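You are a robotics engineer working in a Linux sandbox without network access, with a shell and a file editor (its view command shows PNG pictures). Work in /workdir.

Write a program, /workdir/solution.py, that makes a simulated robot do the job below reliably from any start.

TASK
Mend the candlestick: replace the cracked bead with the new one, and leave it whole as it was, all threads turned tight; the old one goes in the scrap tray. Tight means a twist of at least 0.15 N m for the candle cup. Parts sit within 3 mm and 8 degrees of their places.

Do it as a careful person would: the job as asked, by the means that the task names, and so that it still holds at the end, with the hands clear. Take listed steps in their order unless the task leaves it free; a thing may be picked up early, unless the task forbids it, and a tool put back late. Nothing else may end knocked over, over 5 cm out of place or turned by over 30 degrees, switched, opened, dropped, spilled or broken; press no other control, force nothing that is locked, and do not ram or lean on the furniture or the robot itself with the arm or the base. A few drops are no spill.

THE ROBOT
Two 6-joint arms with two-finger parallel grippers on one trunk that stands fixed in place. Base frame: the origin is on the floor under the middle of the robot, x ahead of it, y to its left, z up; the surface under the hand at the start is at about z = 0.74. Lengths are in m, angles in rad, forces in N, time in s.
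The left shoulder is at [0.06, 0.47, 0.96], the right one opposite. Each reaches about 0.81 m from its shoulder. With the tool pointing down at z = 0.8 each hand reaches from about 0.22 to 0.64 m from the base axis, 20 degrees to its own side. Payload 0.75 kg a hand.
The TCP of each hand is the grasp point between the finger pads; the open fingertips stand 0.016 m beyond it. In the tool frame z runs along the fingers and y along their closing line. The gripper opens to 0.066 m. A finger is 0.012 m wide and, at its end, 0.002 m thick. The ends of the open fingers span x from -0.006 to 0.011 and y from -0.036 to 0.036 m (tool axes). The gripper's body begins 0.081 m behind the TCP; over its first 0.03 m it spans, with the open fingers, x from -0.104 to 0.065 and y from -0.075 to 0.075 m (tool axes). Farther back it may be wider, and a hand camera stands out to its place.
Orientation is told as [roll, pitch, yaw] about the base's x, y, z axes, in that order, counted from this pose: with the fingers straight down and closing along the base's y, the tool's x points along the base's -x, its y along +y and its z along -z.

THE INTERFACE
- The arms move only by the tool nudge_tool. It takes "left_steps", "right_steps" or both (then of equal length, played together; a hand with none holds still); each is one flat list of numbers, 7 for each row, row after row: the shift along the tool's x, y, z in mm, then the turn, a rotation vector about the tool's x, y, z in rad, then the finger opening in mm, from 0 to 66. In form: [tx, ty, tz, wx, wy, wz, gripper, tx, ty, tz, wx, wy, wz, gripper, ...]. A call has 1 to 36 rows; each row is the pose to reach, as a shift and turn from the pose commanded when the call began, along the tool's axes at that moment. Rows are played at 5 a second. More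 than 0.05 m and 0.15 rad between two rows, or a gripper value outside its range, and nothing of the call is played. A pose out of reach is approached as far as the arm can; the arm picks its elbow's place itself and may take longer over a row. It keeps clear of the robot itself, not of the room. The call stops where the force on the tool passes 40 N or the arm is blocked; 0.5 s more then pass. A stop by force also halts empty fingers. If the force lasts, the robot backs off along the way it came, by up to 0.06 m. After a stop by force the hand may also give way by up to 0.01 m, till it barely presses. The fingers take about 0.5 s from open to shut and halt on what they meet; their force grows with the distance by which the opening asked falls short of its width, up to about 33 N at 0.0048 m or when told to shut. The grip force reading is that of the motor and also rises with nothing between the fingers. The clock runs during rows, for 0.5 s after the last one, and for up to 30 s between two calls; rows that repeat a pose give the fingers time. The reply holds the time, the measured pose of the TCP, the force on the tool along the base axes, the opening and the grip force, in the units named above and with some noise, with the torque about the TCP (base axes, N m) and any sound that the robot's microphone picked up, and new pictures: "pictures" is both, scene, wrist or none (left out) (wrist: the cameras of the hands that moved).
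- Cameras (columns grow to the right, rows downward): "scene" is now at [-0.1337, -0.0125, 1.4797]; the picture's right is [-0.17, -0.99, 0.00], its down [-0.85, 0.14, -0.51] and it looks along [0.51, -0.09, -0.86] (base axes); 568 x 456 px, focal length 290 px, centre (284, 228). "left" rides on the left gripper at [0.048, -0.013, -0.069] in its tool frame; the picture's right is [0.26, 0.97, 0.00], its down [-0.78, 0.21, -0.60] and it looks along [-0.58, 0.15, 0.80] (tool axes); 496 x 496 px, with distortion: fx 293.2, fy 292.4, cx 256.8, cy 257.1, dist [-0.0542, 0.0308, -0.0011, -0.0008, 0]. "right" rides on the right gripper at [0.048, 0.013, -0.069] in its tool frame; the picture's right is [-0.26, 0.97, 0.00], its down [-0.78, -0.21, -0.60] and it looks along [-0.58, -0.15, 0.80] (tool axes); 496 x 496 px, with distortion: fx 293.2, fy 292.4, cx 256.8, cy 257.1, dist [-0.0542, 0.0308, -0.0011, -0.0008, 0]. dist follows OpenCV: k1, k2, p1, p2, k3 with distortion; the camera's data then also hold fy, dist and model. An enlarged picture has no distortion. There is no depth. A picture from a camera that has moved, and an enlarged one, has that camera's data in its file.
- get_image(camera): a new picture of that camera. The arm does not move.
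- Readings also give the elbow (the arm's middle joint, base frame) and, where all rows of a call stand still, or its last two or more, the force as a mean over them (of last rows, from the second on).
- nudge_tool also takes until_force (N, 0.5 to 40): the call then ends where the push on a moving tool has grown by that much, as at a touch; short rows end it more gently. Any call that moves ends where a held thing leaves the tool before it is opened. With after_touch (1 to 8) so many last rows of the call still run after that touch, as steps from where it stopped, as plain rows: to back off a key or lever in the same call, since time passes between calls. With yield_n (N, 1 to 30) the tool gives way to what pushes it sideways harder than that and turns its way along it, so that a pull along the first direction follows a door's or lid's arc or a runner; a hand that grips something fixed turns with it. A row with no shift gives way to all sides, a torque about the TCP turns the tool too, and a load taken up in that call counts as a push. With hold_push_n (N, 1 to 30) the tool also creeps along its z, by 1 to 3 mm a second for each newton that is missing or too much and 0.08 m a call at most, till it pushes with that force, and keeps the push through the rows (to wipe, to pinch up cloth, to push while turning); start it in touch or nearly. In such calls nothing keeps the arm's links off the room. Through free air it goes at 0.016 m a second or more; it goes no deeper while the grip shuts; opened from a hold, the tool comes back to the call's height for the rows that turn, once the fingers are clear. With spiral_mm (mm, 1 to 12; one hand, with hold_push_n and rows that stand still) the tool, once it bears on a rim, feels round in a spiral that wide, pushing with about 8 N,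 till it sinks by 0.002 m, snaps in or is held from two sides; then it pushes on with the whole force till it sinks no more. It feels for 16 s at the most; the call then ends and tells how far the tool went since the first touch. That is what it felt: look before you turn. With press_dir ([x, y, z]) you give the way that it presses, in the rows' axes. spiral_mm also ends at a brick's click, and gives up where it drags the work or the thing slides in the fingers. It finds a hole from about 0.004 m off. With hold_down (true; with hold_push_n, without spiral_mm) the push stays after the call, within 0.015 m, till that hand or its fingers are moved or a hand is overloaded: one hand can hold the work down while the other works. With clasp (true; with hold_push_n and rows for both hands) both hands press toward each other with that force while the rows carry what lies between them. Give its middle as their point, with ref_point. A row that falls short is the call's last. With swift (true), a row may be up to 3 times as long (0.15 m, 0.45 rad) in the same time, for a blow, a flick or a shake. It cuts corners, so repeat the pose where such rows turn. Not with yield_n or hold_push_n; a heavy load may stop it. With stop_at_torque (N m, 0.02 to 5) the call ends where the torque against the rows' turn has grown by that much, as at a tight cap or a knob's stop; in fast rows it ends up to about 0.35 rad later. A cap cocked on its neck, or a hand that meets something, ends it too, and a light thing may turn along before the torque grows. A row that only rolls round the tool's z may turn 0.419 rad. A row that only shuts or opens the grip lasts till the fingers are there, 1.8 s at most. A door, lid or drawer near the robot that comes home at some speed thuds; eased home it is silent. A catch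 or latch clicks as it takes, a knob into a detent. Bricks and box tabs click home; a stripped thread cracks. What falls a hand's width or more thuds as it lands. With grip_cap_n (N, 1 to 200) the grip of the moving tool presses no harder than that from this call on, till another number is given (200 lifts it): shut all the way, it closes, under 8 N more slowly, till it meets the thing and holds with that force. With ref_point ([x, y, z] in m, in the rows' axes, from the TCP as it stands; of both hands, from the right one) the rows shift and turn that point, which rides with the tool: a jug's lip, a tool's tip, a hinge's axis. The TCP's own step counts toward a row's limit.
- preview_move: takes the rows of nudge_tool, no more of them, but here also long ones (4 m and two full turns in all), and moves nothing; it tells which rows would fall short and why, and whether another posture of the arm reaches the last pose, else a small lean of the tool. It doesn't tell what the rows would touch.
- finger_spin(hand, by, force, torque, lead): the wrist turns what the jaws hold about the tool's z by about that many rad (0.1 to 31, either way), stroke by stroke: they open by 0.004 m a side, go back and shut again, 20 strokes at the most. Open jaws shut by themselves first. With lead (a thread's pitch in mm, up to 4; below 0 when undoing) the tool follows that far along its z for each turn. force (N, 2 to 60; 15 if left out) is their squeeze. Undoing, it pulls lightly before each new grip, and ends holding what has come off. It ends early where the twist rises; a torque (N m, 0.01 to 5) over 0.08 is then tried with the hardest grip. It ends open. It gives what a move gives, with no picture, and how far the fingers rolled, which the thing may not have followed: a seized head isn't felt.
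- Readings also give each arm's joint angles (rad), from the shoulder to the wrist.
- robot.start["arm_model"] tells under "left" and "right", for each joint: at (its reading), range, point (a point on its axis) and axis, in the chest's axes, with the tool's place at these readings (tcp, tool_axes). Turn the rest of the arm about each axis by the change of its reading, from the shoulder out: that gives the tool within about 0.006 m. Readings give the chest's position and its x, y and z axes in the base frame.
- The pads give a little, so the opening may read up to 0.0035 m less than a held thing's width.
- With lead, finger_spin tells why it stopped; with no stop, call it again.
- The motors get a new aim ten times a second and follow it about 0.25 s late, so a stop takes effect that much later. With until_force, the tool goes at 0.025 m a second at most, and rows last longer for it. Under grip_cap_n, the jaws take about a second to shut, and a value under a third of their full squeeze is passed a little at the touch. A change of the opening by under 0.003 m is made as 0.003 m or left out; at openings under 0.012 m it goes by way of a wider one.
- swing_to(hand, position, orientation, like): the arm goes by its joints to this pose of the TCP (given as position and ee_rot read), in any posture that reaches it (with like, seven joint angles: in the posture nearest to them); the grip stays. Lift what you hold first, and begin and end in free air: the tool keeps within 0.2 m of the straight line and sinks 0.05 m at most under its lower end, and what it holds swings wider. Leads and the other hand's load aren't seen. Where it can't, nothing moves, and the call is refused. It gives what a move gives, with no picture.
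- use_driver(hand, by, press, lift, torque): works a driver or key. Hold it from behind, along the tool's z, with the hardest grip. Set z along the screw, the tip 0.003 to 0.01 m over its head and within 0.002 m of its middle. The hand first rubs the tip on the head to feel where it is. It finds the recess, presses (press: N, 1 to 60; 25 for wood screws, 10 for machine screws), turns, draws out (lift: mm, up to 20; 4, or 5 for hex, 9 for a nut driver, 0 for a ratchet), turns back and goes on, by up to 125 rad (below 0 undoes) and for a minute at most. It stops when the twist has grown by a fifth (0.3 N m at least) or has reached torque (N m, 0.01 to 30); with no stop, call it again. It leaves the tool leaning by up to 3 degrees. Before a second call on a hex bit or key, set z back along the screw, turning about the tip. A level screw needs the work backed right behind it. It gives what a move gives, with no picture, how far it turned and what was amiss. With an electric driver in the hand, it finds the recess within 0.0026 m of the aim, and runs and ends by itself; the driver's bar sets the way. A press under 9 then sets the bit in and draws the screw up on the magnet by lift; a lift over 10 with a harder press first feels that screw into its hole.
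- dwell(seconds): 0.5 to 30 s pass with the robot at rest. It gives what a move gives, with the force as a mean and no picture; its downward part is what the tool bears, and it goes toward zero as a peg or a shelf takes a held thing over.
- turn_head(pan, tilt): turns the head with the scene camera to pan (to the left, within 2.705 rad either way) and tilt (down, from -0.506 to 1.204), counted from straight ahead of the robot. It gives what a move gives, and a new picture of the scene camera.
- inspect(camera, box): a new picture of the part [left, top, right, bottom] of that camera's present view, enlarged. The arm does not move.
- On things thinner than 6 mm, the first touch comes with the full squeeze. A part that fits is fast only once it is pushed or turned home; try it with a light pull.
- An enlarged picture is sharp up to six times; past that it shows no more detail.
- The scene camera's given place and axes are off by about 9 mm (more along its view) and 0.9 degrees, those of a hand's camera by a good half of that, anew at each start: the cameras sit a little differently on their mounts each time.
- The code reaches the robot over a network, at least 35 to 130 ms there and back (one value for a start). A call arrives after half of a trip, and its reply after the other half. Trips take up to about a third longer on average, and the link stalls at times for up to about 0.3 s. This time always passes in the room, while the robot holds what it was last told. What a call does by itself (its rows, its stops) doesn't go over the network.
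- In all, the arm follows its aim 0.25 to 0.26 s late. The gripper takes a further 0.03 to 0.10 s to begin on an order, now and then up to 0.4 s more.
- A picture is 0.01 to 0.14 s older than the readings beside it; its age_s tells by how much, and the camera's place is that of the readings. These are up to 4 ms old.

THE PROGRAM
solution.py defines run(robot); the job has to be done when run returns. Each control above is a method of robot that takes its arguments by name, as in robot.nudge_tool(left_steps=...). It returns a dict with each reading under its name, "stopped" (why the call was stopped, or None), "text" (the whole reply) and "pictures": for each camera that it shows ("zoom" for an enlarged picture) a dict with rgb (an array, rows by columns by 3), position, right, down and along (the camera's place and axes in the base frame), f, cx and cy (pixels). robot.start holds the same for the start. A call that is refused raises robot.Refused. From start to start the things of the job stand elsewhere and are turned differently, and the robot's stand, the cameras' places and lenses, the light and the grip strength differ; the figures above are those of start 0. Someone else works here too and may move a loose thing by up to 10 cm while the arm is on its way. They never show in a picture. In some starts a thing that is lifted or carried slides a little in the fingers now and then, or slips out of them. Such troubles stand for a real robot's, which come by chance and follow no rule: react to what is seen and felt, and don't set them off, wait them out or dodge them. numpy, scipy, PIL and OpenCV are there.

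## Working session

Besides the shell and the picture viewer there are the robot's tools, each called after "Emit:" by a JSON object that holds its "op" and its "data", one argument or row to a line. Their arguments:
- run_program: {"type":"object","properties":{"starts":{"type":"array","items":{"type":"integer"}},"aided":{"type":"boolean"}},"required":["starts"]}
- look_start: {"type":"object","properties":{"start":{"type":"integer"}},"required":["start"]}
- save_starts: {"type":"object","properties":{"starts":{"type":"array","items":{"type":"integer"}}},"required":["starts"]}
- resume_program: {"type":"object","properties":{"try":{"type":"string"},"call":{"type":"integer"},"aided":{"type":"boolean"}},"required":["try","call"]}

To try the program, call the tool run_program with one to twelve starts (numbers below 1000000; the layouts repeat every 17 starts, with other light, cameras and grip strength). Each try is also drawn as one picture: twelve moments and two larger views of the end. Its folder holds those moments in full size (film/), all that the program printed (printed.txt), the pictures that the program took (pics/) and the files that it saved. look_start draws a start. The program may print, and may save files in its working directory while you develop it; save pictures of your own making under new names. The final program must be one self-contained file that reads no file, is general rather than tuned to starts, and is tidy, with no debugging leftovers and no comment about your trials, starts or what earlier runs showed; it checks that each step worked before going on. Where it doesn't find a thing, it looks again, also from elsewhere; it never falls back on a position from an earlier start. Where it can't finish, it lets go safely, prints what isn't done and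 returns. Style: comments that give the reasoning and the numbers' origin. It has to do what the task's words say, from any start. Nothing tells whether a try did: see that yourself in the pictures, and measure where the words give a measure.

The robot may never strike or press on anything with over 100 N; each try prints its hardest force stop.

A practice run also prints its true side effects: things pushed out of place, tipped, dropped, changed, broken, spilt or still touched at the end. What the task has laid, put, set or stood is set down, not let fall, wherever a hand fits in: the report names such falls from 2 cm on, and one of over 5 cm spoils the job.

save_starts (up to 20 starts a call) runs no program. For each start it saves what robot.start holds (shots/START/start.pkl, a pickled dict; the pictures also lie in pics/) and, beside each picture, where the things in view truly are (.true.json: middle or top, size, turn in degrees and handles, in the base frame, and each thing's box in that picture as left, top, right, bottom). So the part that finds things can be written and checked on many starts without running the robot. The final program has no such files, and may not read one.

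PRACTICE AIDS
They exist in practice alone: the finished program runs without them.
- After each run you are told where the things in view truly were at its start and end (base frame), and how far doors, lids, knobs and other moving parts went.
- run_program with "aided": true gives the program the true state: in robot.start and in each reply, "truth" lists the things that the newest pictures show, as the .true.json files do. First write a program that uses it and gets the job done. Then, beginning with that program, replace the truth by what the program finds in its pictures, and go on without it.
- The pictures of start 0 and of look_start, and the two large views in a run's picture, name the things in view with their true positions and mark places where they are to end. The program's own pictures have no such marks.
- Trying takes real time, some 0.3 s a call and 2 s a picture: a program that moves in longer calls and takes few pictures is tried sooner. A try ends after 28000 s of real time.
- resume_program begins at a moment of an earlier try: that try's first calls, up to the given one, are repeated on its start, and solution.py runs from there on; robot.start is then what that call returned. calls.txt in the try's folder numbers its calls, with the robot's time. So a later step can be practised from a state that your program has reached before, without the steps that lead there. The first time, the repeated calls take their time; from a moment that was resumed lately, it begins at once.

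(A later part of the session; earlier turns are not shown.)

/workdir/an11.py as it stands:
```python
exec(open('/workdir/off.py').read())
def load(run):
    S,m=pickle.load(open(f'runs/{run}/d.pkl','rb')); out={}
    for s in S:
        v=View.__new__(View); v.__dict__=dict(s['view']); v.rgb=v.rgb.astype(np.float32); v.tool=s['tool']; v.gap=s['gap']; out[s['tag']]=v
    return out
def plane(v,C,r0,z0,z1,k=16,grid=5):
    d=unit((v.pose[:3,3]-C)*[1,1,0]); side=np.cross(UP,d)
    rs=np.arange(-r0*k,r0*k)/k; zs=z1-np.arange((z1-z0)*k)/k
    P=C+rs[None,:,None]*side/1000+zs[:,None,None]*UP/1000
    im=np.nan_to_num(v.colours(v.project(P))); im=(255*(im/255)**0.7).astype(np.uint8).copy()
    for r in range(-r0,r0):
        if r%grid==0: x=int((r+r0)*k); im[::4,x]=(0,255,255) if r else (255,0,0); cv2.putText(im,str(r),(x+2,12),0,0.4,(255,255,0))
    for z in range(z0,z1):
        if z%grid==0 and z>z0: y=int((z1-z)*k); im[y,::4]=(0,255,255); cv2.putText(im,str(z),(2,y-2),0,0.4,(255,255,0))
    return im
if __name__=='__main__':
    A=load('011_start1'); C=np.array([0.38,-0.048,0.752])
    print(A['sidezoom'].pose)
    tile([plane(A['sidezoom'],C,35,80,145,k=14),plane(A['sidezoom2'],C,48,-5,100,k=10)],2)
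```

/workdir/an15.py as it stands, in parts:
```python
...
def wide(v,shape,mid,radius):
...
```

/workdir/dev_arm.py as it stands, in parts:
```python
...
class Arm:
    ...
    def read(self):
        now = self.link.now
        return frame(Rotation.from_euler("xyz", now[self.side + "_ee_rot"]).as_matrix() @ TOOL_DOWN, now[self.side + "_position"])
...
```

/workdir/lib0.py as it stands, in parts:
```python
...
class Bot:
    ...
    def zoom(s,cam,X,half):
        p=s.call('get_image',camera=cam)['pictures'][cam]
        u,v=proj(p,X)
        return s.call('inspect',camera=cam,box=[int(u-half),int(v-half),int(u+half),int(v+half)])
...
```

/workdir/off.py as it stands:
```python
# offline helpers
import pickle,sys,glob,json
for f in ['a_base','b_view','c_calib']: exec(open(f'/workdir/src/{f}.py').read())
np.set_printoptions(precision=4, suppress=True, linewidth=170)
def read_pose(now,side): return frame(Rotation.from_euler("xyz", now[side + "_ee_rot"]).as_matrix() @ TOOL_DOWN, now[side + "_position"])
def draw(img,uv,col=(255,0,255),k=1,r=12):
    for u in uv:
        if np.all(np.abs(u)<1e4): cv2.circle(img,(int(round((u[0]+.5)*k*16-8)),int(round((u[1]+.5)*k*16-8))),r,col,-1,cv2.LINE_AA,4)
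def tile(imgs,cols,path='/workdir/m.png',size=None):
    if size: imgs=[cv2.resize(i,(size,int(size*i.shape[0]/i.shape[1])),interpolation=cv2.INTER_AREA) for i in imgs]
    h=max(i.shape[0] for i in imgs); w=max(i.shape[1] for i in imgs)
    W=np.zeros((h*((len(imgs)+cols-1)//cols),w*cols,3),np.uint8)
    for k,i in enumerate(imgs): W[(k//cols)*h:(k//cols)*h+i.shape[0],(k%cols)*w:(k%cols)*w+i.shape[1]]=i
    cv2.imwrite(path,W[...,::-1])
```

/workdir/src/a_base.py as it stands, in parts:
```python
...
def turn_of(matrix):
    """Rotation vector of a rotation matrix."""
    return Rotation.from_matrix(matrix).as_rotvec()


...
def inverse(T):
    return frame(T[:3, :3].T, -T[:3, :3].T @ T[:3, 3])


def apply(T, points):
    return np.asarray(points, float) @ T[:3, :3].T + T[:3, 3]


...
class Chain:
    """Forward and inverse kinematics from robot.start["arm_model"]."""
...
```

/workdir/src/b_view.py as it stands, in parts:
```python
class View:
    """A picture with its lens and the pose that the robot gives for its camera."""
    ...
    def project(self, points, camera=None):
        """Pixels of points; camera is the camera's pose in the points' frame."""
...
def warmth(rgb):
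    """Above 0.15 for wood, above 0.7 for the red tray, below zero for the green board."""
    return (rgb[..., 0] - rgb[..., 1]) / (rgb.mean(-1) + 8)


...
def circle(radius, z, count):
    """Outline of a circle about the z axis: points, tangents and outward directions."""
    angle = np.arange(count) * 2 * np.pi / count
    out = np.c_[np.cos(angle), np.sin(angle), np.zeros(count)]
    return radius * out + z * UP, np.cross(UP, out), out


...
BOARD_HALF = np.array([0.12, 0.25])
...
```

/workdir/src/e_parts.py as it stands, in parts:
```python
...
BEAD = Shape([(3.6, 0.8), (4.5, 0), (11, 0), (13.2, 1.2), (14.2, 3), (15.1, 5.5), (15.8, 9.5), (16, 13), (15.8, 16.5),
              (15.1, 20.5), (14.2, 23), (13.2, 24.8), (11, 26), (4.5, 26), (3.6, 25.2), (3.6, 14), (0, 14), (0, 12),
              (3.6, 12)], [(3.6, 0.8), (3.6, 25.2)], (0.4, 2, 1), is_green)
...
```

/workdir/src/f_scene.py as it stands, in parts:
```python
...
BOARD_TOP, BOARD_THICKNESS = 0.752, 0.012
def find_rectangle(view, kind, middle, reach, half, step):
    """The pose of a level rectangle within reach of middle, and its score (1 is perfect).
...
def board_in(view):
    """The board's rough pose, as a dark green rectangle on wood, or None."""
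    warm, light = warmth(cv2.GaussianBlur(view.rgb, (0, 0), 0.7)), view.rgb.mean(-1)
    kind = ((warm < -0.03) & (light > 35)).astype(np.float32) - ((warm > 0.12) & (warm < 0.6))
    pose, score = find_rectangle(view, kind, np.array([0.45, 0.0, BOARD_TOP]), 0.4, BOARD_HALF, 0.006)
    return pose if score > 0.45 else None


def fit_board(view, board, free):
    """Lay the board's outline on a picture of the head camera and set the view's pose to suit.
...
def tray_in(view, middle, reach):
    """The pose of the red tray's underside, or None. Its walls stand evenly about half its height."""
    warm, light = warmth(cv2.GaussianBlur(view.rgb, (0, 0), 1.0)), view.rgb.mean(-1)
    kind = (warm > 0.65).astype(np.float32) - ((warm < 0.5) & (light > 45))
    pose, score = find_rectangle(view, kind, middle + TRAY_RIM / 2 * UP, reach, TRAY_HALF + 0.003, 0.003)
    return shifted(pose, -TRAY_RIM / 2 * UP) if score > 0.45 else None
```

Emit:
{"op": "run_program", "data": {
  "starts": [0,2,6,7,9,10,15,16],
  "aided": true
}}

```text
start 0: the program crashed; ended at 7 s after 5 calls; force stops 0; side effects: none; picture: runs/021_start0/film.png
truly, at the start (base frame, m): silver stem middle [0.48, -0.048, 0.791], turned -90.0 degrees; gilt collar middle [0.48, -0.048, 0.81], turned -90.0 degrees; new bead middle [0.475, 0.061, 0.765], turned -132.0 degrees; drip pan middle [0.48, -0.048, 0.855], turned -90.0 degrees; candle cup middle [0.48, -0.048, 0.873], turned -90.0 degrees; cracked bead middle [0.48, -0.048, 0.828], turned -90.0 degrees; candle scrap top [0.54, -0.228, 0.756], turned -90.0 degrees; candlestick foot middle [0.48, -0.048, 0.808], turned -90.0 degrees; repair board middle [0.48, -0.048, 0.75], turned -90.0 degrees; scrap tray middle [0.54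, -0.228, 0.766], turned -90.0 degrees
truly, at the end (base frame, m): silver stem middle [0.48, -0.048, 0.791], turned -90.0 degrees; new bead middle [0.475, 0.061, 0.765], turned -132.0 degrees; drip pan middle [0.48, -0.048, 0.855], turned -90.0 degrees; candle cup middle [0.48, -0.048, 0.873], turned -90.0 degrees; cracked bead middle [0.48, -0.048, 0.828], turned -90.0 degrees; candle scrap top [0.54, -0.228, 0.756], turned -90.0 degrees; scrap tray middle [0.54, -0.228, 0.766], turned -90.0 degrees
Traceback (most recent call last):
  File "solution.py", line 865, in run
    T=truth(r); C=np.array(T['candlestick foot']['centre'])*[1,1,0]+[0,0,0.752]
                           ~^^^^^^^^^^^^^^^^^^^^
KeyError: 'candlestick foot'

start 2: the program crashed; ended at 7 s after 5 calls; force stops 0; side effects: none; picture: runs/021_start2/film.png
truly, at the start (base frame, m): silver stem middle [0.38, -0.048, 0.791], turned -90.0 degrees; gilt collar middle [0.38, -0.048, 0.81], turned -90.0 degrees; new bead middle [0.481, 0.002, 0.765], turned 122.0 degrees; drip pan middle [0.38, -0.048, 0.855], turned -90.0 degrees; candle cup middle [0.38, -0.048, 0.873], turned -90.0 degrees; cracked bead middle [0.38, -0.048, 0.828], turned -90.0 degrees; candle scrap top [0.44, -0.228, 0.756], turned -90.0 degrees; candlestick foot middle [0.38, -0.048, 0.808], turned -90.0 degrees; repair board middle [0.38, -0.048, 0.75], turned -90.0 degrees; scrap tray middle [0.44, -0.228, 0.766], turned -90.0 degrees; candlestick leaflet middle [0.731, -0.024, 0.873], turned -93.0 degrees
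truly, at the end (base frame, m): silver stem middle [0.38, -0.048, 0.791], turned -90.0 degrees; gilt collar middle [0.38, -0.048, 0.81], turned -90.0 degrees; new bead middle [0.481, 0.002, 0.765], turned 122.0 degrees; drip pan middle [0.38, -0.048, 0.855], turned -90.0 degrees; candle cup middle [0.38, -0.048, 0.873], turned -90.0 degrees; cracked bead middle [0.38, -0.048, 0.828], turned -90.0 degrees; candle scrap top [0.44, -0.228, 0.756], turned -90.0 degrees; scrap tray middle [0.44, -0.228, 0.766], turned -90.0 degrees
Traceback (most recent call last):
  File "solution.py", line 865, in run
    T=truth(r); C=np.array(T['candlestick foot']['centre'])*[1,1,0]+[0,0,0.752]
                           ~^^^^^^^^^^^^^^^^^^^^
KeyError: 'candlestick foot'

start 6: the program crashed; ended at 7 s after 5 calls; force stops 0; side effects: none; picture: runs/021_start6/film.png
truly, at the start (base frame, m): silver stem middle [0.48, -0.098, 0.791], turned -90.0 degrees; gilt collar middle [0.48, -0.098, 0.81], turned -90.0 degrees; new bead middle [0.538, 0.005, 0.765], turned -144.0 degrees; drip pan middle [0.48, -0.098, 0.855], turned -90.0 degrees; candle cup middle [0.48, -0.098, 0.873], turned -90.0 degrees; cracked bead middle [0.48, -0.098, 0.828], turned -90.0 degrees; candle scrap top [0.54, -0.278, 0.756], turned -90.0 degrees; candlestick foot middle [0.48, -0.098, 0.808], turned -90.0 degrees; repair board middle [0.48, -0.098, 0.75], turned -90.0 degrees; scrap tray middle [0.54, -0.278, 0.766], turned -90.0 degrees
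truly, at the end (base frame, m): silver stem middle [0.48, -0.098, 0.791], turned -90.0 degrees; new bead middle [0.538, 0.005, 0.765], turned -144.0 degrees; drip pan middle [0.48, -0.098, 0.855], turned -90.0 degrees; candle cup middle [0.48, -0.098, 0.873], turned -90.0 degrees; cracked bead middle [0.48, -0.098, 0.828], turned -90.0 degrees; candle scrap top [0.54, -0.278, 0.756], turned -90.0 degrees; scrap tray middle [0.54, -0.278, 0.766], turned -90.0 degrees
Traceback (most recent call last):
  File "solution.py", line 865, in run
    T=truth(r); C=np.array(T['candlestick foot']['centre'])*[1,1,0]+[0,0,0.752]
                           ~^^^^^^^^^^^^^^^^^^^^
KeyError: 'candlestick foot'

start 7: the program ran to its end; ended at 8 s after 8 calls; force stops 0; side effects: none; picture: runs/021_start7/film.png
truly, at the start (base frame, m): silver stem middle [0.33, -0.098, 0.791], turned -90.0 degrees; gilt collar middle [0.33, -0.098, 0.81], turned -90.0 degrees; new bead middle [0.418, 0.018, 0.765], turned 95.0 degrees; drip pan middle [0.33, -0.098, 0.855], turned -90.0 degrees; candle cup middle [0.33, -0.098, 0.873], turned -90.0 degrees; cracked bead middle [0.33, -0.098, 0.828], turned -90.0 degrees; candle scrap top [0.39, -0.278, 0.756], turned -90.0 degrees; candlestick foot middle [0.33, -0.098, 0.808], turned -90.0 degrees; scrap tray middle [0.39, -0.278, 0.766], turned -90.0 degrees; repair board middle [0.33, -0.098, 0.75], turned -90.0 degrees; candlestick leaflet middle [0.681, -0.018, 0.873], turned -85.0 degrees
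truly, at the end (base frame, m): silver stem middle [0.33, -0.098, 0.791], turned -90.0 degrees; gilt collar middle [0.33, -0.098, 0.81], turned -90.0 degrees; new bead middle [0.418, 0.018, 0.765], turned 95.0 degrees; drip pan middle [0.33, -0.098, 0.855], turned -90.0 degrees; candle cup middle [0.33, -0.098, 0.873], turned -90.0 degrees; cracked bead middle [0.33, -0.098, 0.828], turned -90.0 degrees; candle scrap top [0.39, -0.278, 0.756], turned -90.0 degrees; scrap tray middle [0.39, -0.278, 0.766], turned -90.0 degrees; nail brush middle [0.662, 0.6, 0.917], turned -90.0 degrees; candlestick foot middle [0.33, -0.098, 0.808], turned -90.0 degrees; repair board middle [0.33, -0.098, 0.75], turned -90.0 degrees

start 9: the program ran to its end; ended at 8 s after 8 calls; force stops 0; side effects: none; picture: runs/021_start9/film.png
truly, at the start (base frame, m): silver stem middle [0.33, -0.098, 0.791], turned -90.0 degrees; gilt collar middle [0.33, -0.098, 0.81], turned -90.0 degrees; new bead middle [0.302, 0.018, 0.765], turned -12.0 degrees; drip pan middle [0.33, -0.098, 0.855], turned -90.0 degrees; candle cup middle [0.33, -0.098, 0.873], turned -90.0 degrees; cracked bead middle [0.33, -0.098, 0.828], turned -90.0 degrees; candle scrap top [0.39, -0.278, 0.756], turned -90.0 degrees; candlestick foot middle [0.33, -0.098, 0.808], turned -90.0 degrees; repair board middle [0.33, -0.098, 0.75], turned -90.0 degrees; scrap tray middle [0.39, -0.278, 0.766], turned -90.0 degrees; candlestick leaflet middle [0.684, -0.162, 0.873], turned -95.0 degrees
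truly, at the end (base frame, m): silver stem middle [0.33, -0.098, 0.791], turned -90.0 degrees; gilt collar middle [0.33, -0.098, 0.81], turned -90.0 degrees; new bead middle [0.302, 0.018, 0.765], turned -12.0 degrees; drip pan middle [0.33, -0.098, 0.855], turned -90.0 degrees; candle cup middle [0.33, -0.098, 0.873], turned -90.0 degrees; cracked bead middle [0.33, -0.098, 0.828], turned -90.0 degrees; candle scrap top [0.39, -0.278, 0.756], turned -90.0 degrees; scrap tray middle [0.39, -0.278, 0.766], turned -90.0 degrees; nail brush middle [0.662, 0.6, 0.917], turned -90.0 degrees; candlestick foot middle [0.33, -0.098, 0.808], turned -90.0 degrees; repair board middle [0.33, -0.098, 0.75], turned -90.0 degrees

start 10: the program crashed; ended at 8 s after 5 calls; force stops 0; side effects: none; picture: runs/021_start10/film.png
truly, at the start (base frame, m): silver stem middle [0.43, -0.048, 0.791], turned -90.0 degrees; gilt collar middle [0.43, -0.048, 0.81], turned -90.0 degrees; new bead middle [0.544, 0.083, 0.765], turned 160.0 degrees; drip pan middle [0.43, -0.048, 0.855], turned -90.0 degrees; candle cup middle [0.43, -0.048, 0.873], turned -90.0 degrees; cracked bead middle [0.43, -0.048, 0.828], turned -90.0 degrees; candle scrap top [0.49, -0.228, 0.756], turned -90.0 degrees; candlestick foot middle [0.43, -0.048, 0.808], turned -90.0 degrees; scrap tray middle [0.49, -0.228, 0.766], turned -90.0 degrees; repair board middle [0.43, -0.048, 0.75], turned -90.0 degrees
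truly, at the end (base frame, m): silver stem middle [0.43, -0.048, 0.791], turned -90.0 degrees; new bead middle [0.544, 0.083, 0.765], turned 160.0 degrees; drip pan middle [0.43, -0.048, 0.855], turned -90.0 degrees; candle cup middle [0.43, -0.048, 0.873], turned -90.0 degrees; candle scrap top [0.49, -0.228, 0.756], turned -90.0 degrees; scrap tray middle [0.49, -0.228, 0.766], turned -90.0 degrees
Traceback (most recent call last):
  File "solution.py", line 865, in run
    T=truth(r); C=np.array(T['candlestick foot']['centre'])*[1,1,0]+[0,0,0.752]
                           ~^^^^^^^^^^^^^^^^^^^^
KeyError: 'candlestick foot'

start 15: the program crashed; ended at 7 s after 5 calls; force stops 0; side effects: none; picture: runs/021_start15/film.png
truly, at the start (base frame, m): silver stem middle [0.48, -0.048, 0.791], turned -90.0 degrees; gilt collar middle [0.48, -0.048, 0.81], turned -90.0 degrees; new bead middle [0.519, 0.15, 0.765], turned 60.0 degrees; drip pan middle [0.48, -0.048, 0.855], turned -90.0 degrees; candle cup middle [0.48, -0.048, 0.873], turned -90.0 degrees; cracked bead middle [0.48, -0.048, 0.828], turned -90.0 degrees; candle scrap top [0.54, -0.228, 0.756], turned -90.0 degrees; candlestick foot middle [0.48, -0.048, 0.808], turned -90.0 degrees; repair board middle [0.48, -0.048, 0.75], turned -90.0 degrees; scrap tray middle [0.54, -0.228, 0.766], turned -90.0 degrees
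truly, at the end (base frame, m): new bead middle [0.519, 0.15, 0.765], turned 60.0 degrees; drip pan middle [0.48, -0.048, 0.855], turned -90.0 degrees; candle cup middle [0.48, -0.048, 0.873], turned -90.0 degrees; candle scrap top [0.54, -0.228, 0.756], turned -90.0 degrees; scrap tray middle [0.54, -0.228, 0.766], turned -90.0 degrees
Traceback (most recent call last):
  File "solution.py", line 865, in run
    T=truth(r); C=np.array(T['candlestick foot']['centre'])*[1,1,0]+[0,0,0.752]
                           ~^^^^^^^^^^^^^^^^^^^^
KeyError: 'candlestick foot'

start 16: the program ran to its end; ended at 8 s after 8 calls; force stops 0; side effects: none; picture: runs/021_start16/film.png
truly, at the start (base frame, m): silver stem middle [0.38, -0.148, 0.791], turned -90.0 degrees; gilt collar middle [0.38, -0.148, 0.81], turned -90.0 degrees; new bead middle [0.355, 0.049, 0.765], turned -90.0 degrees; drip pan middle [0.38, -0.148, 0.855], turned -90.0 degrees; candle cup middle [0.38, -0.148, 0.873], turned -90.0 degrees; cracked bead middle [0.38, -0.148, 0.828], turned -90.0 degrees; candle scrap top [0.44, -0.328, 0.756], turned -90.0 degrees; candlestick foot middle [0.38, -0.148, 0.808], turned -90.0 degrees; repair board middle [0.38, -0.148, 0.75], turned -90.0 degrees; scrap tray middle [0.44, -0.328, 0.766], turned -90.0 degrees; candlestick leaflet middle [0.716, -0.122, 0.873], turned -75.0 degrees
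truly, at the end (base frame, m): silver stem middle [0.38, -0.148, 0.791], turned -90.0 degrees; gilt collar middle [0.38, -0.148, 0.81], turned -90.0 degrees; new bead middle [0.355, 0.049, 0.765], turned -90.0 degrees; drip pan middle [0.38, -0.148, 0.855], turned -90.0 degrees; candle cup middle [0.38, -0.148, 0.873], turned -90.0 degrees; cracked bead middle [0.38, -0.148, 0.828], turned -90.0 degrees; candle scrap top [0.44, -0.328, 0.756], turned -90.0 degrees; scrap tray middle [0.44, -0.328, 0.766], turned -90.0 degrees; candlestick foot middle [0.38, -0.148, 0.808], turned -90.0 degrees; repair board middle [0.38, -0.148, 0.75], turned -90.0 degrees; nail brush middle [0.712, 0.55, 0.917], turned -90.0 degrees
```

```bash
cd /workdir && python3 - <<'E'
exec(open('off.py').read())
ims=[]
for s in (0,2,6,7,9,10,15,16):
    f=sorted(glob.glob(f'runs/021_start{s}/pics/*_scene.png'))[-1]; ims.append(cv2.imread(f)[...,::-1])
ims.append(cv2.imread(sorted(glob.glob('runs/021_start16/pics/*zoom.png'))[-1])[...,::-1])
tile(ims,3)
E
cat runs/021_start{7,9,16}/log.txt
```

```text
[[ 1.     0.     0.     0.342]
 [ 0.     1.     0.    -0.096]
 [ 0.     0.     1.     0.752]
 [ 0.     0.     0.     1.   ]] [ 0.33  -0.098  0.752]
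[[ 1.     0.     0.     0.306]
 [ 0.     1.     0.    -0.09 ]
 [ 0.     0.     1.     0.752]
 [ 0.     0.     0.     1.   ]] [ 0.33  -0.098  0.752]
[[ 1.     0.     0.     0.384]
 [ 0.     1.     0.    -0.144]
 [ 0.     0.     1.     0.752]
 [ 0.     0.     0.     1.   ]] [ 0.38  -0.148  0.752]
```

View /workdir/m.png

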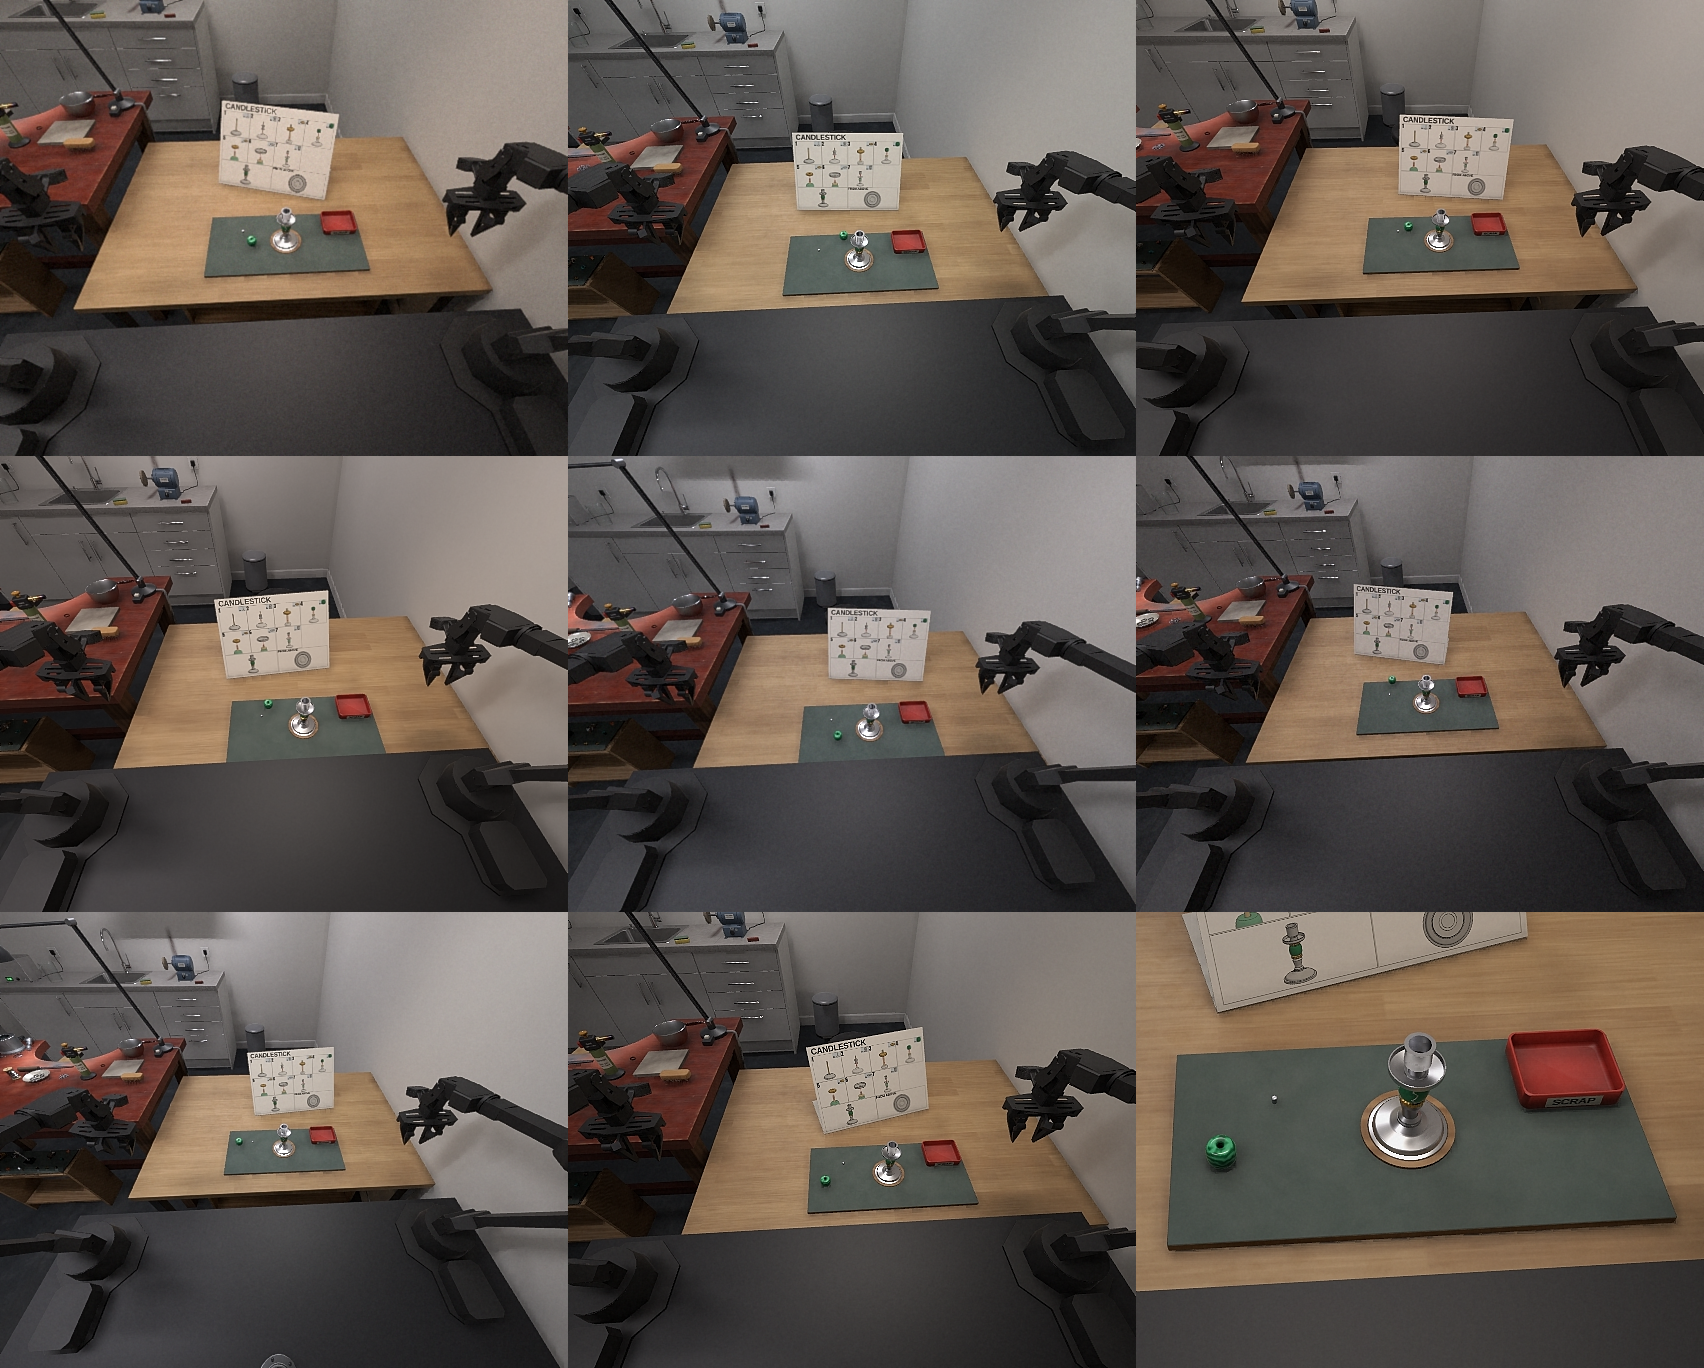

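```bash
cd /workdir && sed -i "s/for f in \['a_base','b_view','c_calib'\]/for f in ['a_base','b_view','c_calib','e_parts','f_scene']/" off.py && cat >> off.py <<'E'
def loadpic(f):
    j=json.load(open(f[:-4]+'.json')); j['rgb']=cv2.imread(f)[...,::-1]; return View(j)
def ray(v,uv):
    d=np.r_[(np.array(uv)-v.centre)/v.focal,1]; return v.pose[:3,:3]@d
def onz(v,uv,z):
    d=ray(v,uv); return v.pose[:3,3]+d*(z-v.pose[2,3])/d[2]
E
cat > an18.py <<'E'
exec(open('/workdir/an11.py').read().split("if __name__")[0])
import time
st=pickle.load(open('shots/0/start.pkl','rb')); print(Chain(st,'right').points)
for s in (0,2,6,7,9,10,15,16):
    v=loadpic(sorted(glob.glob(f'runs/021_start{s}/pics/*_scene.png'))[-1]); t=time.time()
    warm, light = warmth(cv2.GaussianBlur(v.rgb, (0, 0), 0.7)), v.rgb.mean(-1)
    kind = ((warm < -0.03) & (light > 35)).astype(np.float32) - ((warm > 0.12) & (warm < 0.6))
    pose, score = find_rectangle(v, kind, np.array([0.45, 0.0, BOARD_TOP]), 0.4, BOARD_HALF, 0.006)
    uv=v.project(apply(pose,[-.07,.15,0])).astype(int)
    col=284; r=[r for r in range(280,350) if warm[r-2,col-80]>0.12 and warm[r+1,col-80]<0.08]
    print(s,pose[:2,3],turn_of(pose[:3,:3])[2].round(3),round(score,2),f'{time.time()-t:.1f}s','board warm',warm[uv[1],uv[0]].round(2),light[uv[1],uv[0]].round(0),'deck',[onz(v,(col-80,r[-1]),z)[0].round(3) for z in (0.80,0.833,0.86)] if r else None)
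v=loadpic(sorted(glob.glob(f'runs/021_start0/pics/*_scene.png'))[-1])
im=v.rgb.copy(); im=(255*(im/255)**0.5).astype(np.uint8); im=cv2.resize(im,None,fx=2.5,fy=2.5)
for z,c in ((0.80,(255,0,0)),(0.833,(0,255,0)),(0.86,(0,0,255))):
    for y in (-.47,.47): draw(im,v.project(circle(0.1,z,40)[0]+[.06,y,0]),c,2.5,24)
tile([im],1)
for s in (7,9,16):
    S=load(f'021_start{s}'); m=pickle.load(open(f'runs/021_start{s}/d.pkl','rb'))[1]
    b=board_in(S['scene']); z=S['zoom']; b2=fit_board(z,b,True); print(s,b2[:2,3],turn_of(b2[:3,:3])[2],m['C'])
    tr=tray_in(z,b2[:3,3],0.3); print('  tray',apply(inverse(b2),tr[:3,3]),turn_of(tr[:3,:3])[2])
    exec(open('an15.py').read().split("import time")[1].split("if __name__")[0])
    t=time.time(); res,n=wide(z,BEAD,b2[:3,3],0.3)
    print(f'  {n} {time.time()-t:.1f}s',' | '.join(f'{sc:.2f}>{s2:.2f} m{met:.2f} c{int(c)} {np.round(apply(inverse(b2),T[:3,3])[:2]*1000)}' for sc,T,met,s2,c in res[:3]), np.array(m['T']['new bead']['centre'])-m['C'])
    uv=z.project(apply(b2,[.04,.14,.008])).astype(int); w=z.rgb[uv[1]-10:uv[1]+10,uv[0]-10:uv[0]+10].mean(-1); k=np.unravel_index(w.argmax(),w.shape)
    print('  pin',apply(inverse(b2),onz(z,(uv[0]-10+k[1],uv[1]-10+k[0]),0.76)),w.max())
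E
python3 an18.py
```

```text
[[ 0.06   -0.4701  0.912 ]
 [ 0.06   -0.4701  0.96  ]
 [ 0.1137 -0.3774  1.2465]
 [ 0.2134 -0.2052  1.2667]
 [ 0.2632 -0.1191  1.2768]
 [ 0.2624 -0.1205  1.1721]]
0 [ 0.474 -0.042] 0.0 0.72 0.2s board warm -0.05 99.0 deck [np.float64(0.179), np.float64(0.164), np.float64(0.153)]
2 [ 0.384 -0.054] 0.0 0.8 0.2s board warm -0.11 94.0 deck [np.float64(0.195), np.float64(0.18), np.float64(0.168)]
6 [ 0.468 -0.102] 0.0 0.71 0.2s board warm -0.06 85.0 deck [np.float64(0.188), np.float64(0.174), np.float64(0.162)]
7 [ 0.342 -0.096] 0.0 0.6 0.2s board warm -0.06 91.0 deck [np.float64(0.191), np.float64(0.176), np.float64(0.164)]
9 [ 0.306 -0.09 ] 0.0 0.54 0.2s board warm -0.1 88.0 deck [np.float64(0.171), np.float64(0.157), np.float64(0.146)]
10 [ 0.432 -0.06 ] 0.0 0.77 0.2s board warm -0.09 81.0 deck [np.float64(0.189), np.float64(0.175), np.float64(0.163)]
15 [ 0.48  -0.036] 0.0 0.76 0.2s board warm -0.1 98.0 deck [np.float64(0.227), np.float64(0.21), np.float64(0.197)]
16 [ 0.384 -0.144] 0.0 0.79 0.2s board warm -0.07 83.0 deck [np.float64(0.188), np.float64(0.173), np.float64(0.161)]
7 [ 0.345  -0.0935] 0.005308827144462921 [ 0.33  -0.098  0.752]
  tray [ 0.068  -0.1834  0.    ] 0.0
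  237 1.2s 0.79>0.79 m0.94 c1 [ 89. 116.] | 0.31>0.30 m0.44 c0 [  29. -140.] [0.088 0.116 0.013]
  pin [0.0461 0.1405 0.008 ] 255.0
9 [ 0.3354 -0.0981] 0.005445673436060499 [ 0.33  -0.098  0.752]
  tray [ 0.068  -0.1834  0.    ] 0.0
  227 1.5s 0.81>0.83 m0.95 c1 [-28. 117.] | 0.31>0.31 m0.55 c0 [  96. -142.] | 0.31>0.31 m0.41 c0 [69.  2.] [-0.028  0.116  0.013]
  pin [0.0465 0.1414 0.008 ] 255.0
16 [ 0.3962 -0.1429] 0.003856203055568021 [ 0.38  -0.148  0.752]
  tray [ 0.0683 -0.1833  0.    ] 0.0
  243 1.3s 0.76>0.79 m0.96 c1 [-25. 198.] | 0.41>0.37 m0.38 c1 [-16. 198.] | 0.37>0.30 m0.35 c0 [102. -25.] [-0.025  0.197  0.013]
  pin [0.0465 0.1412 0.008 ] 255.0
```

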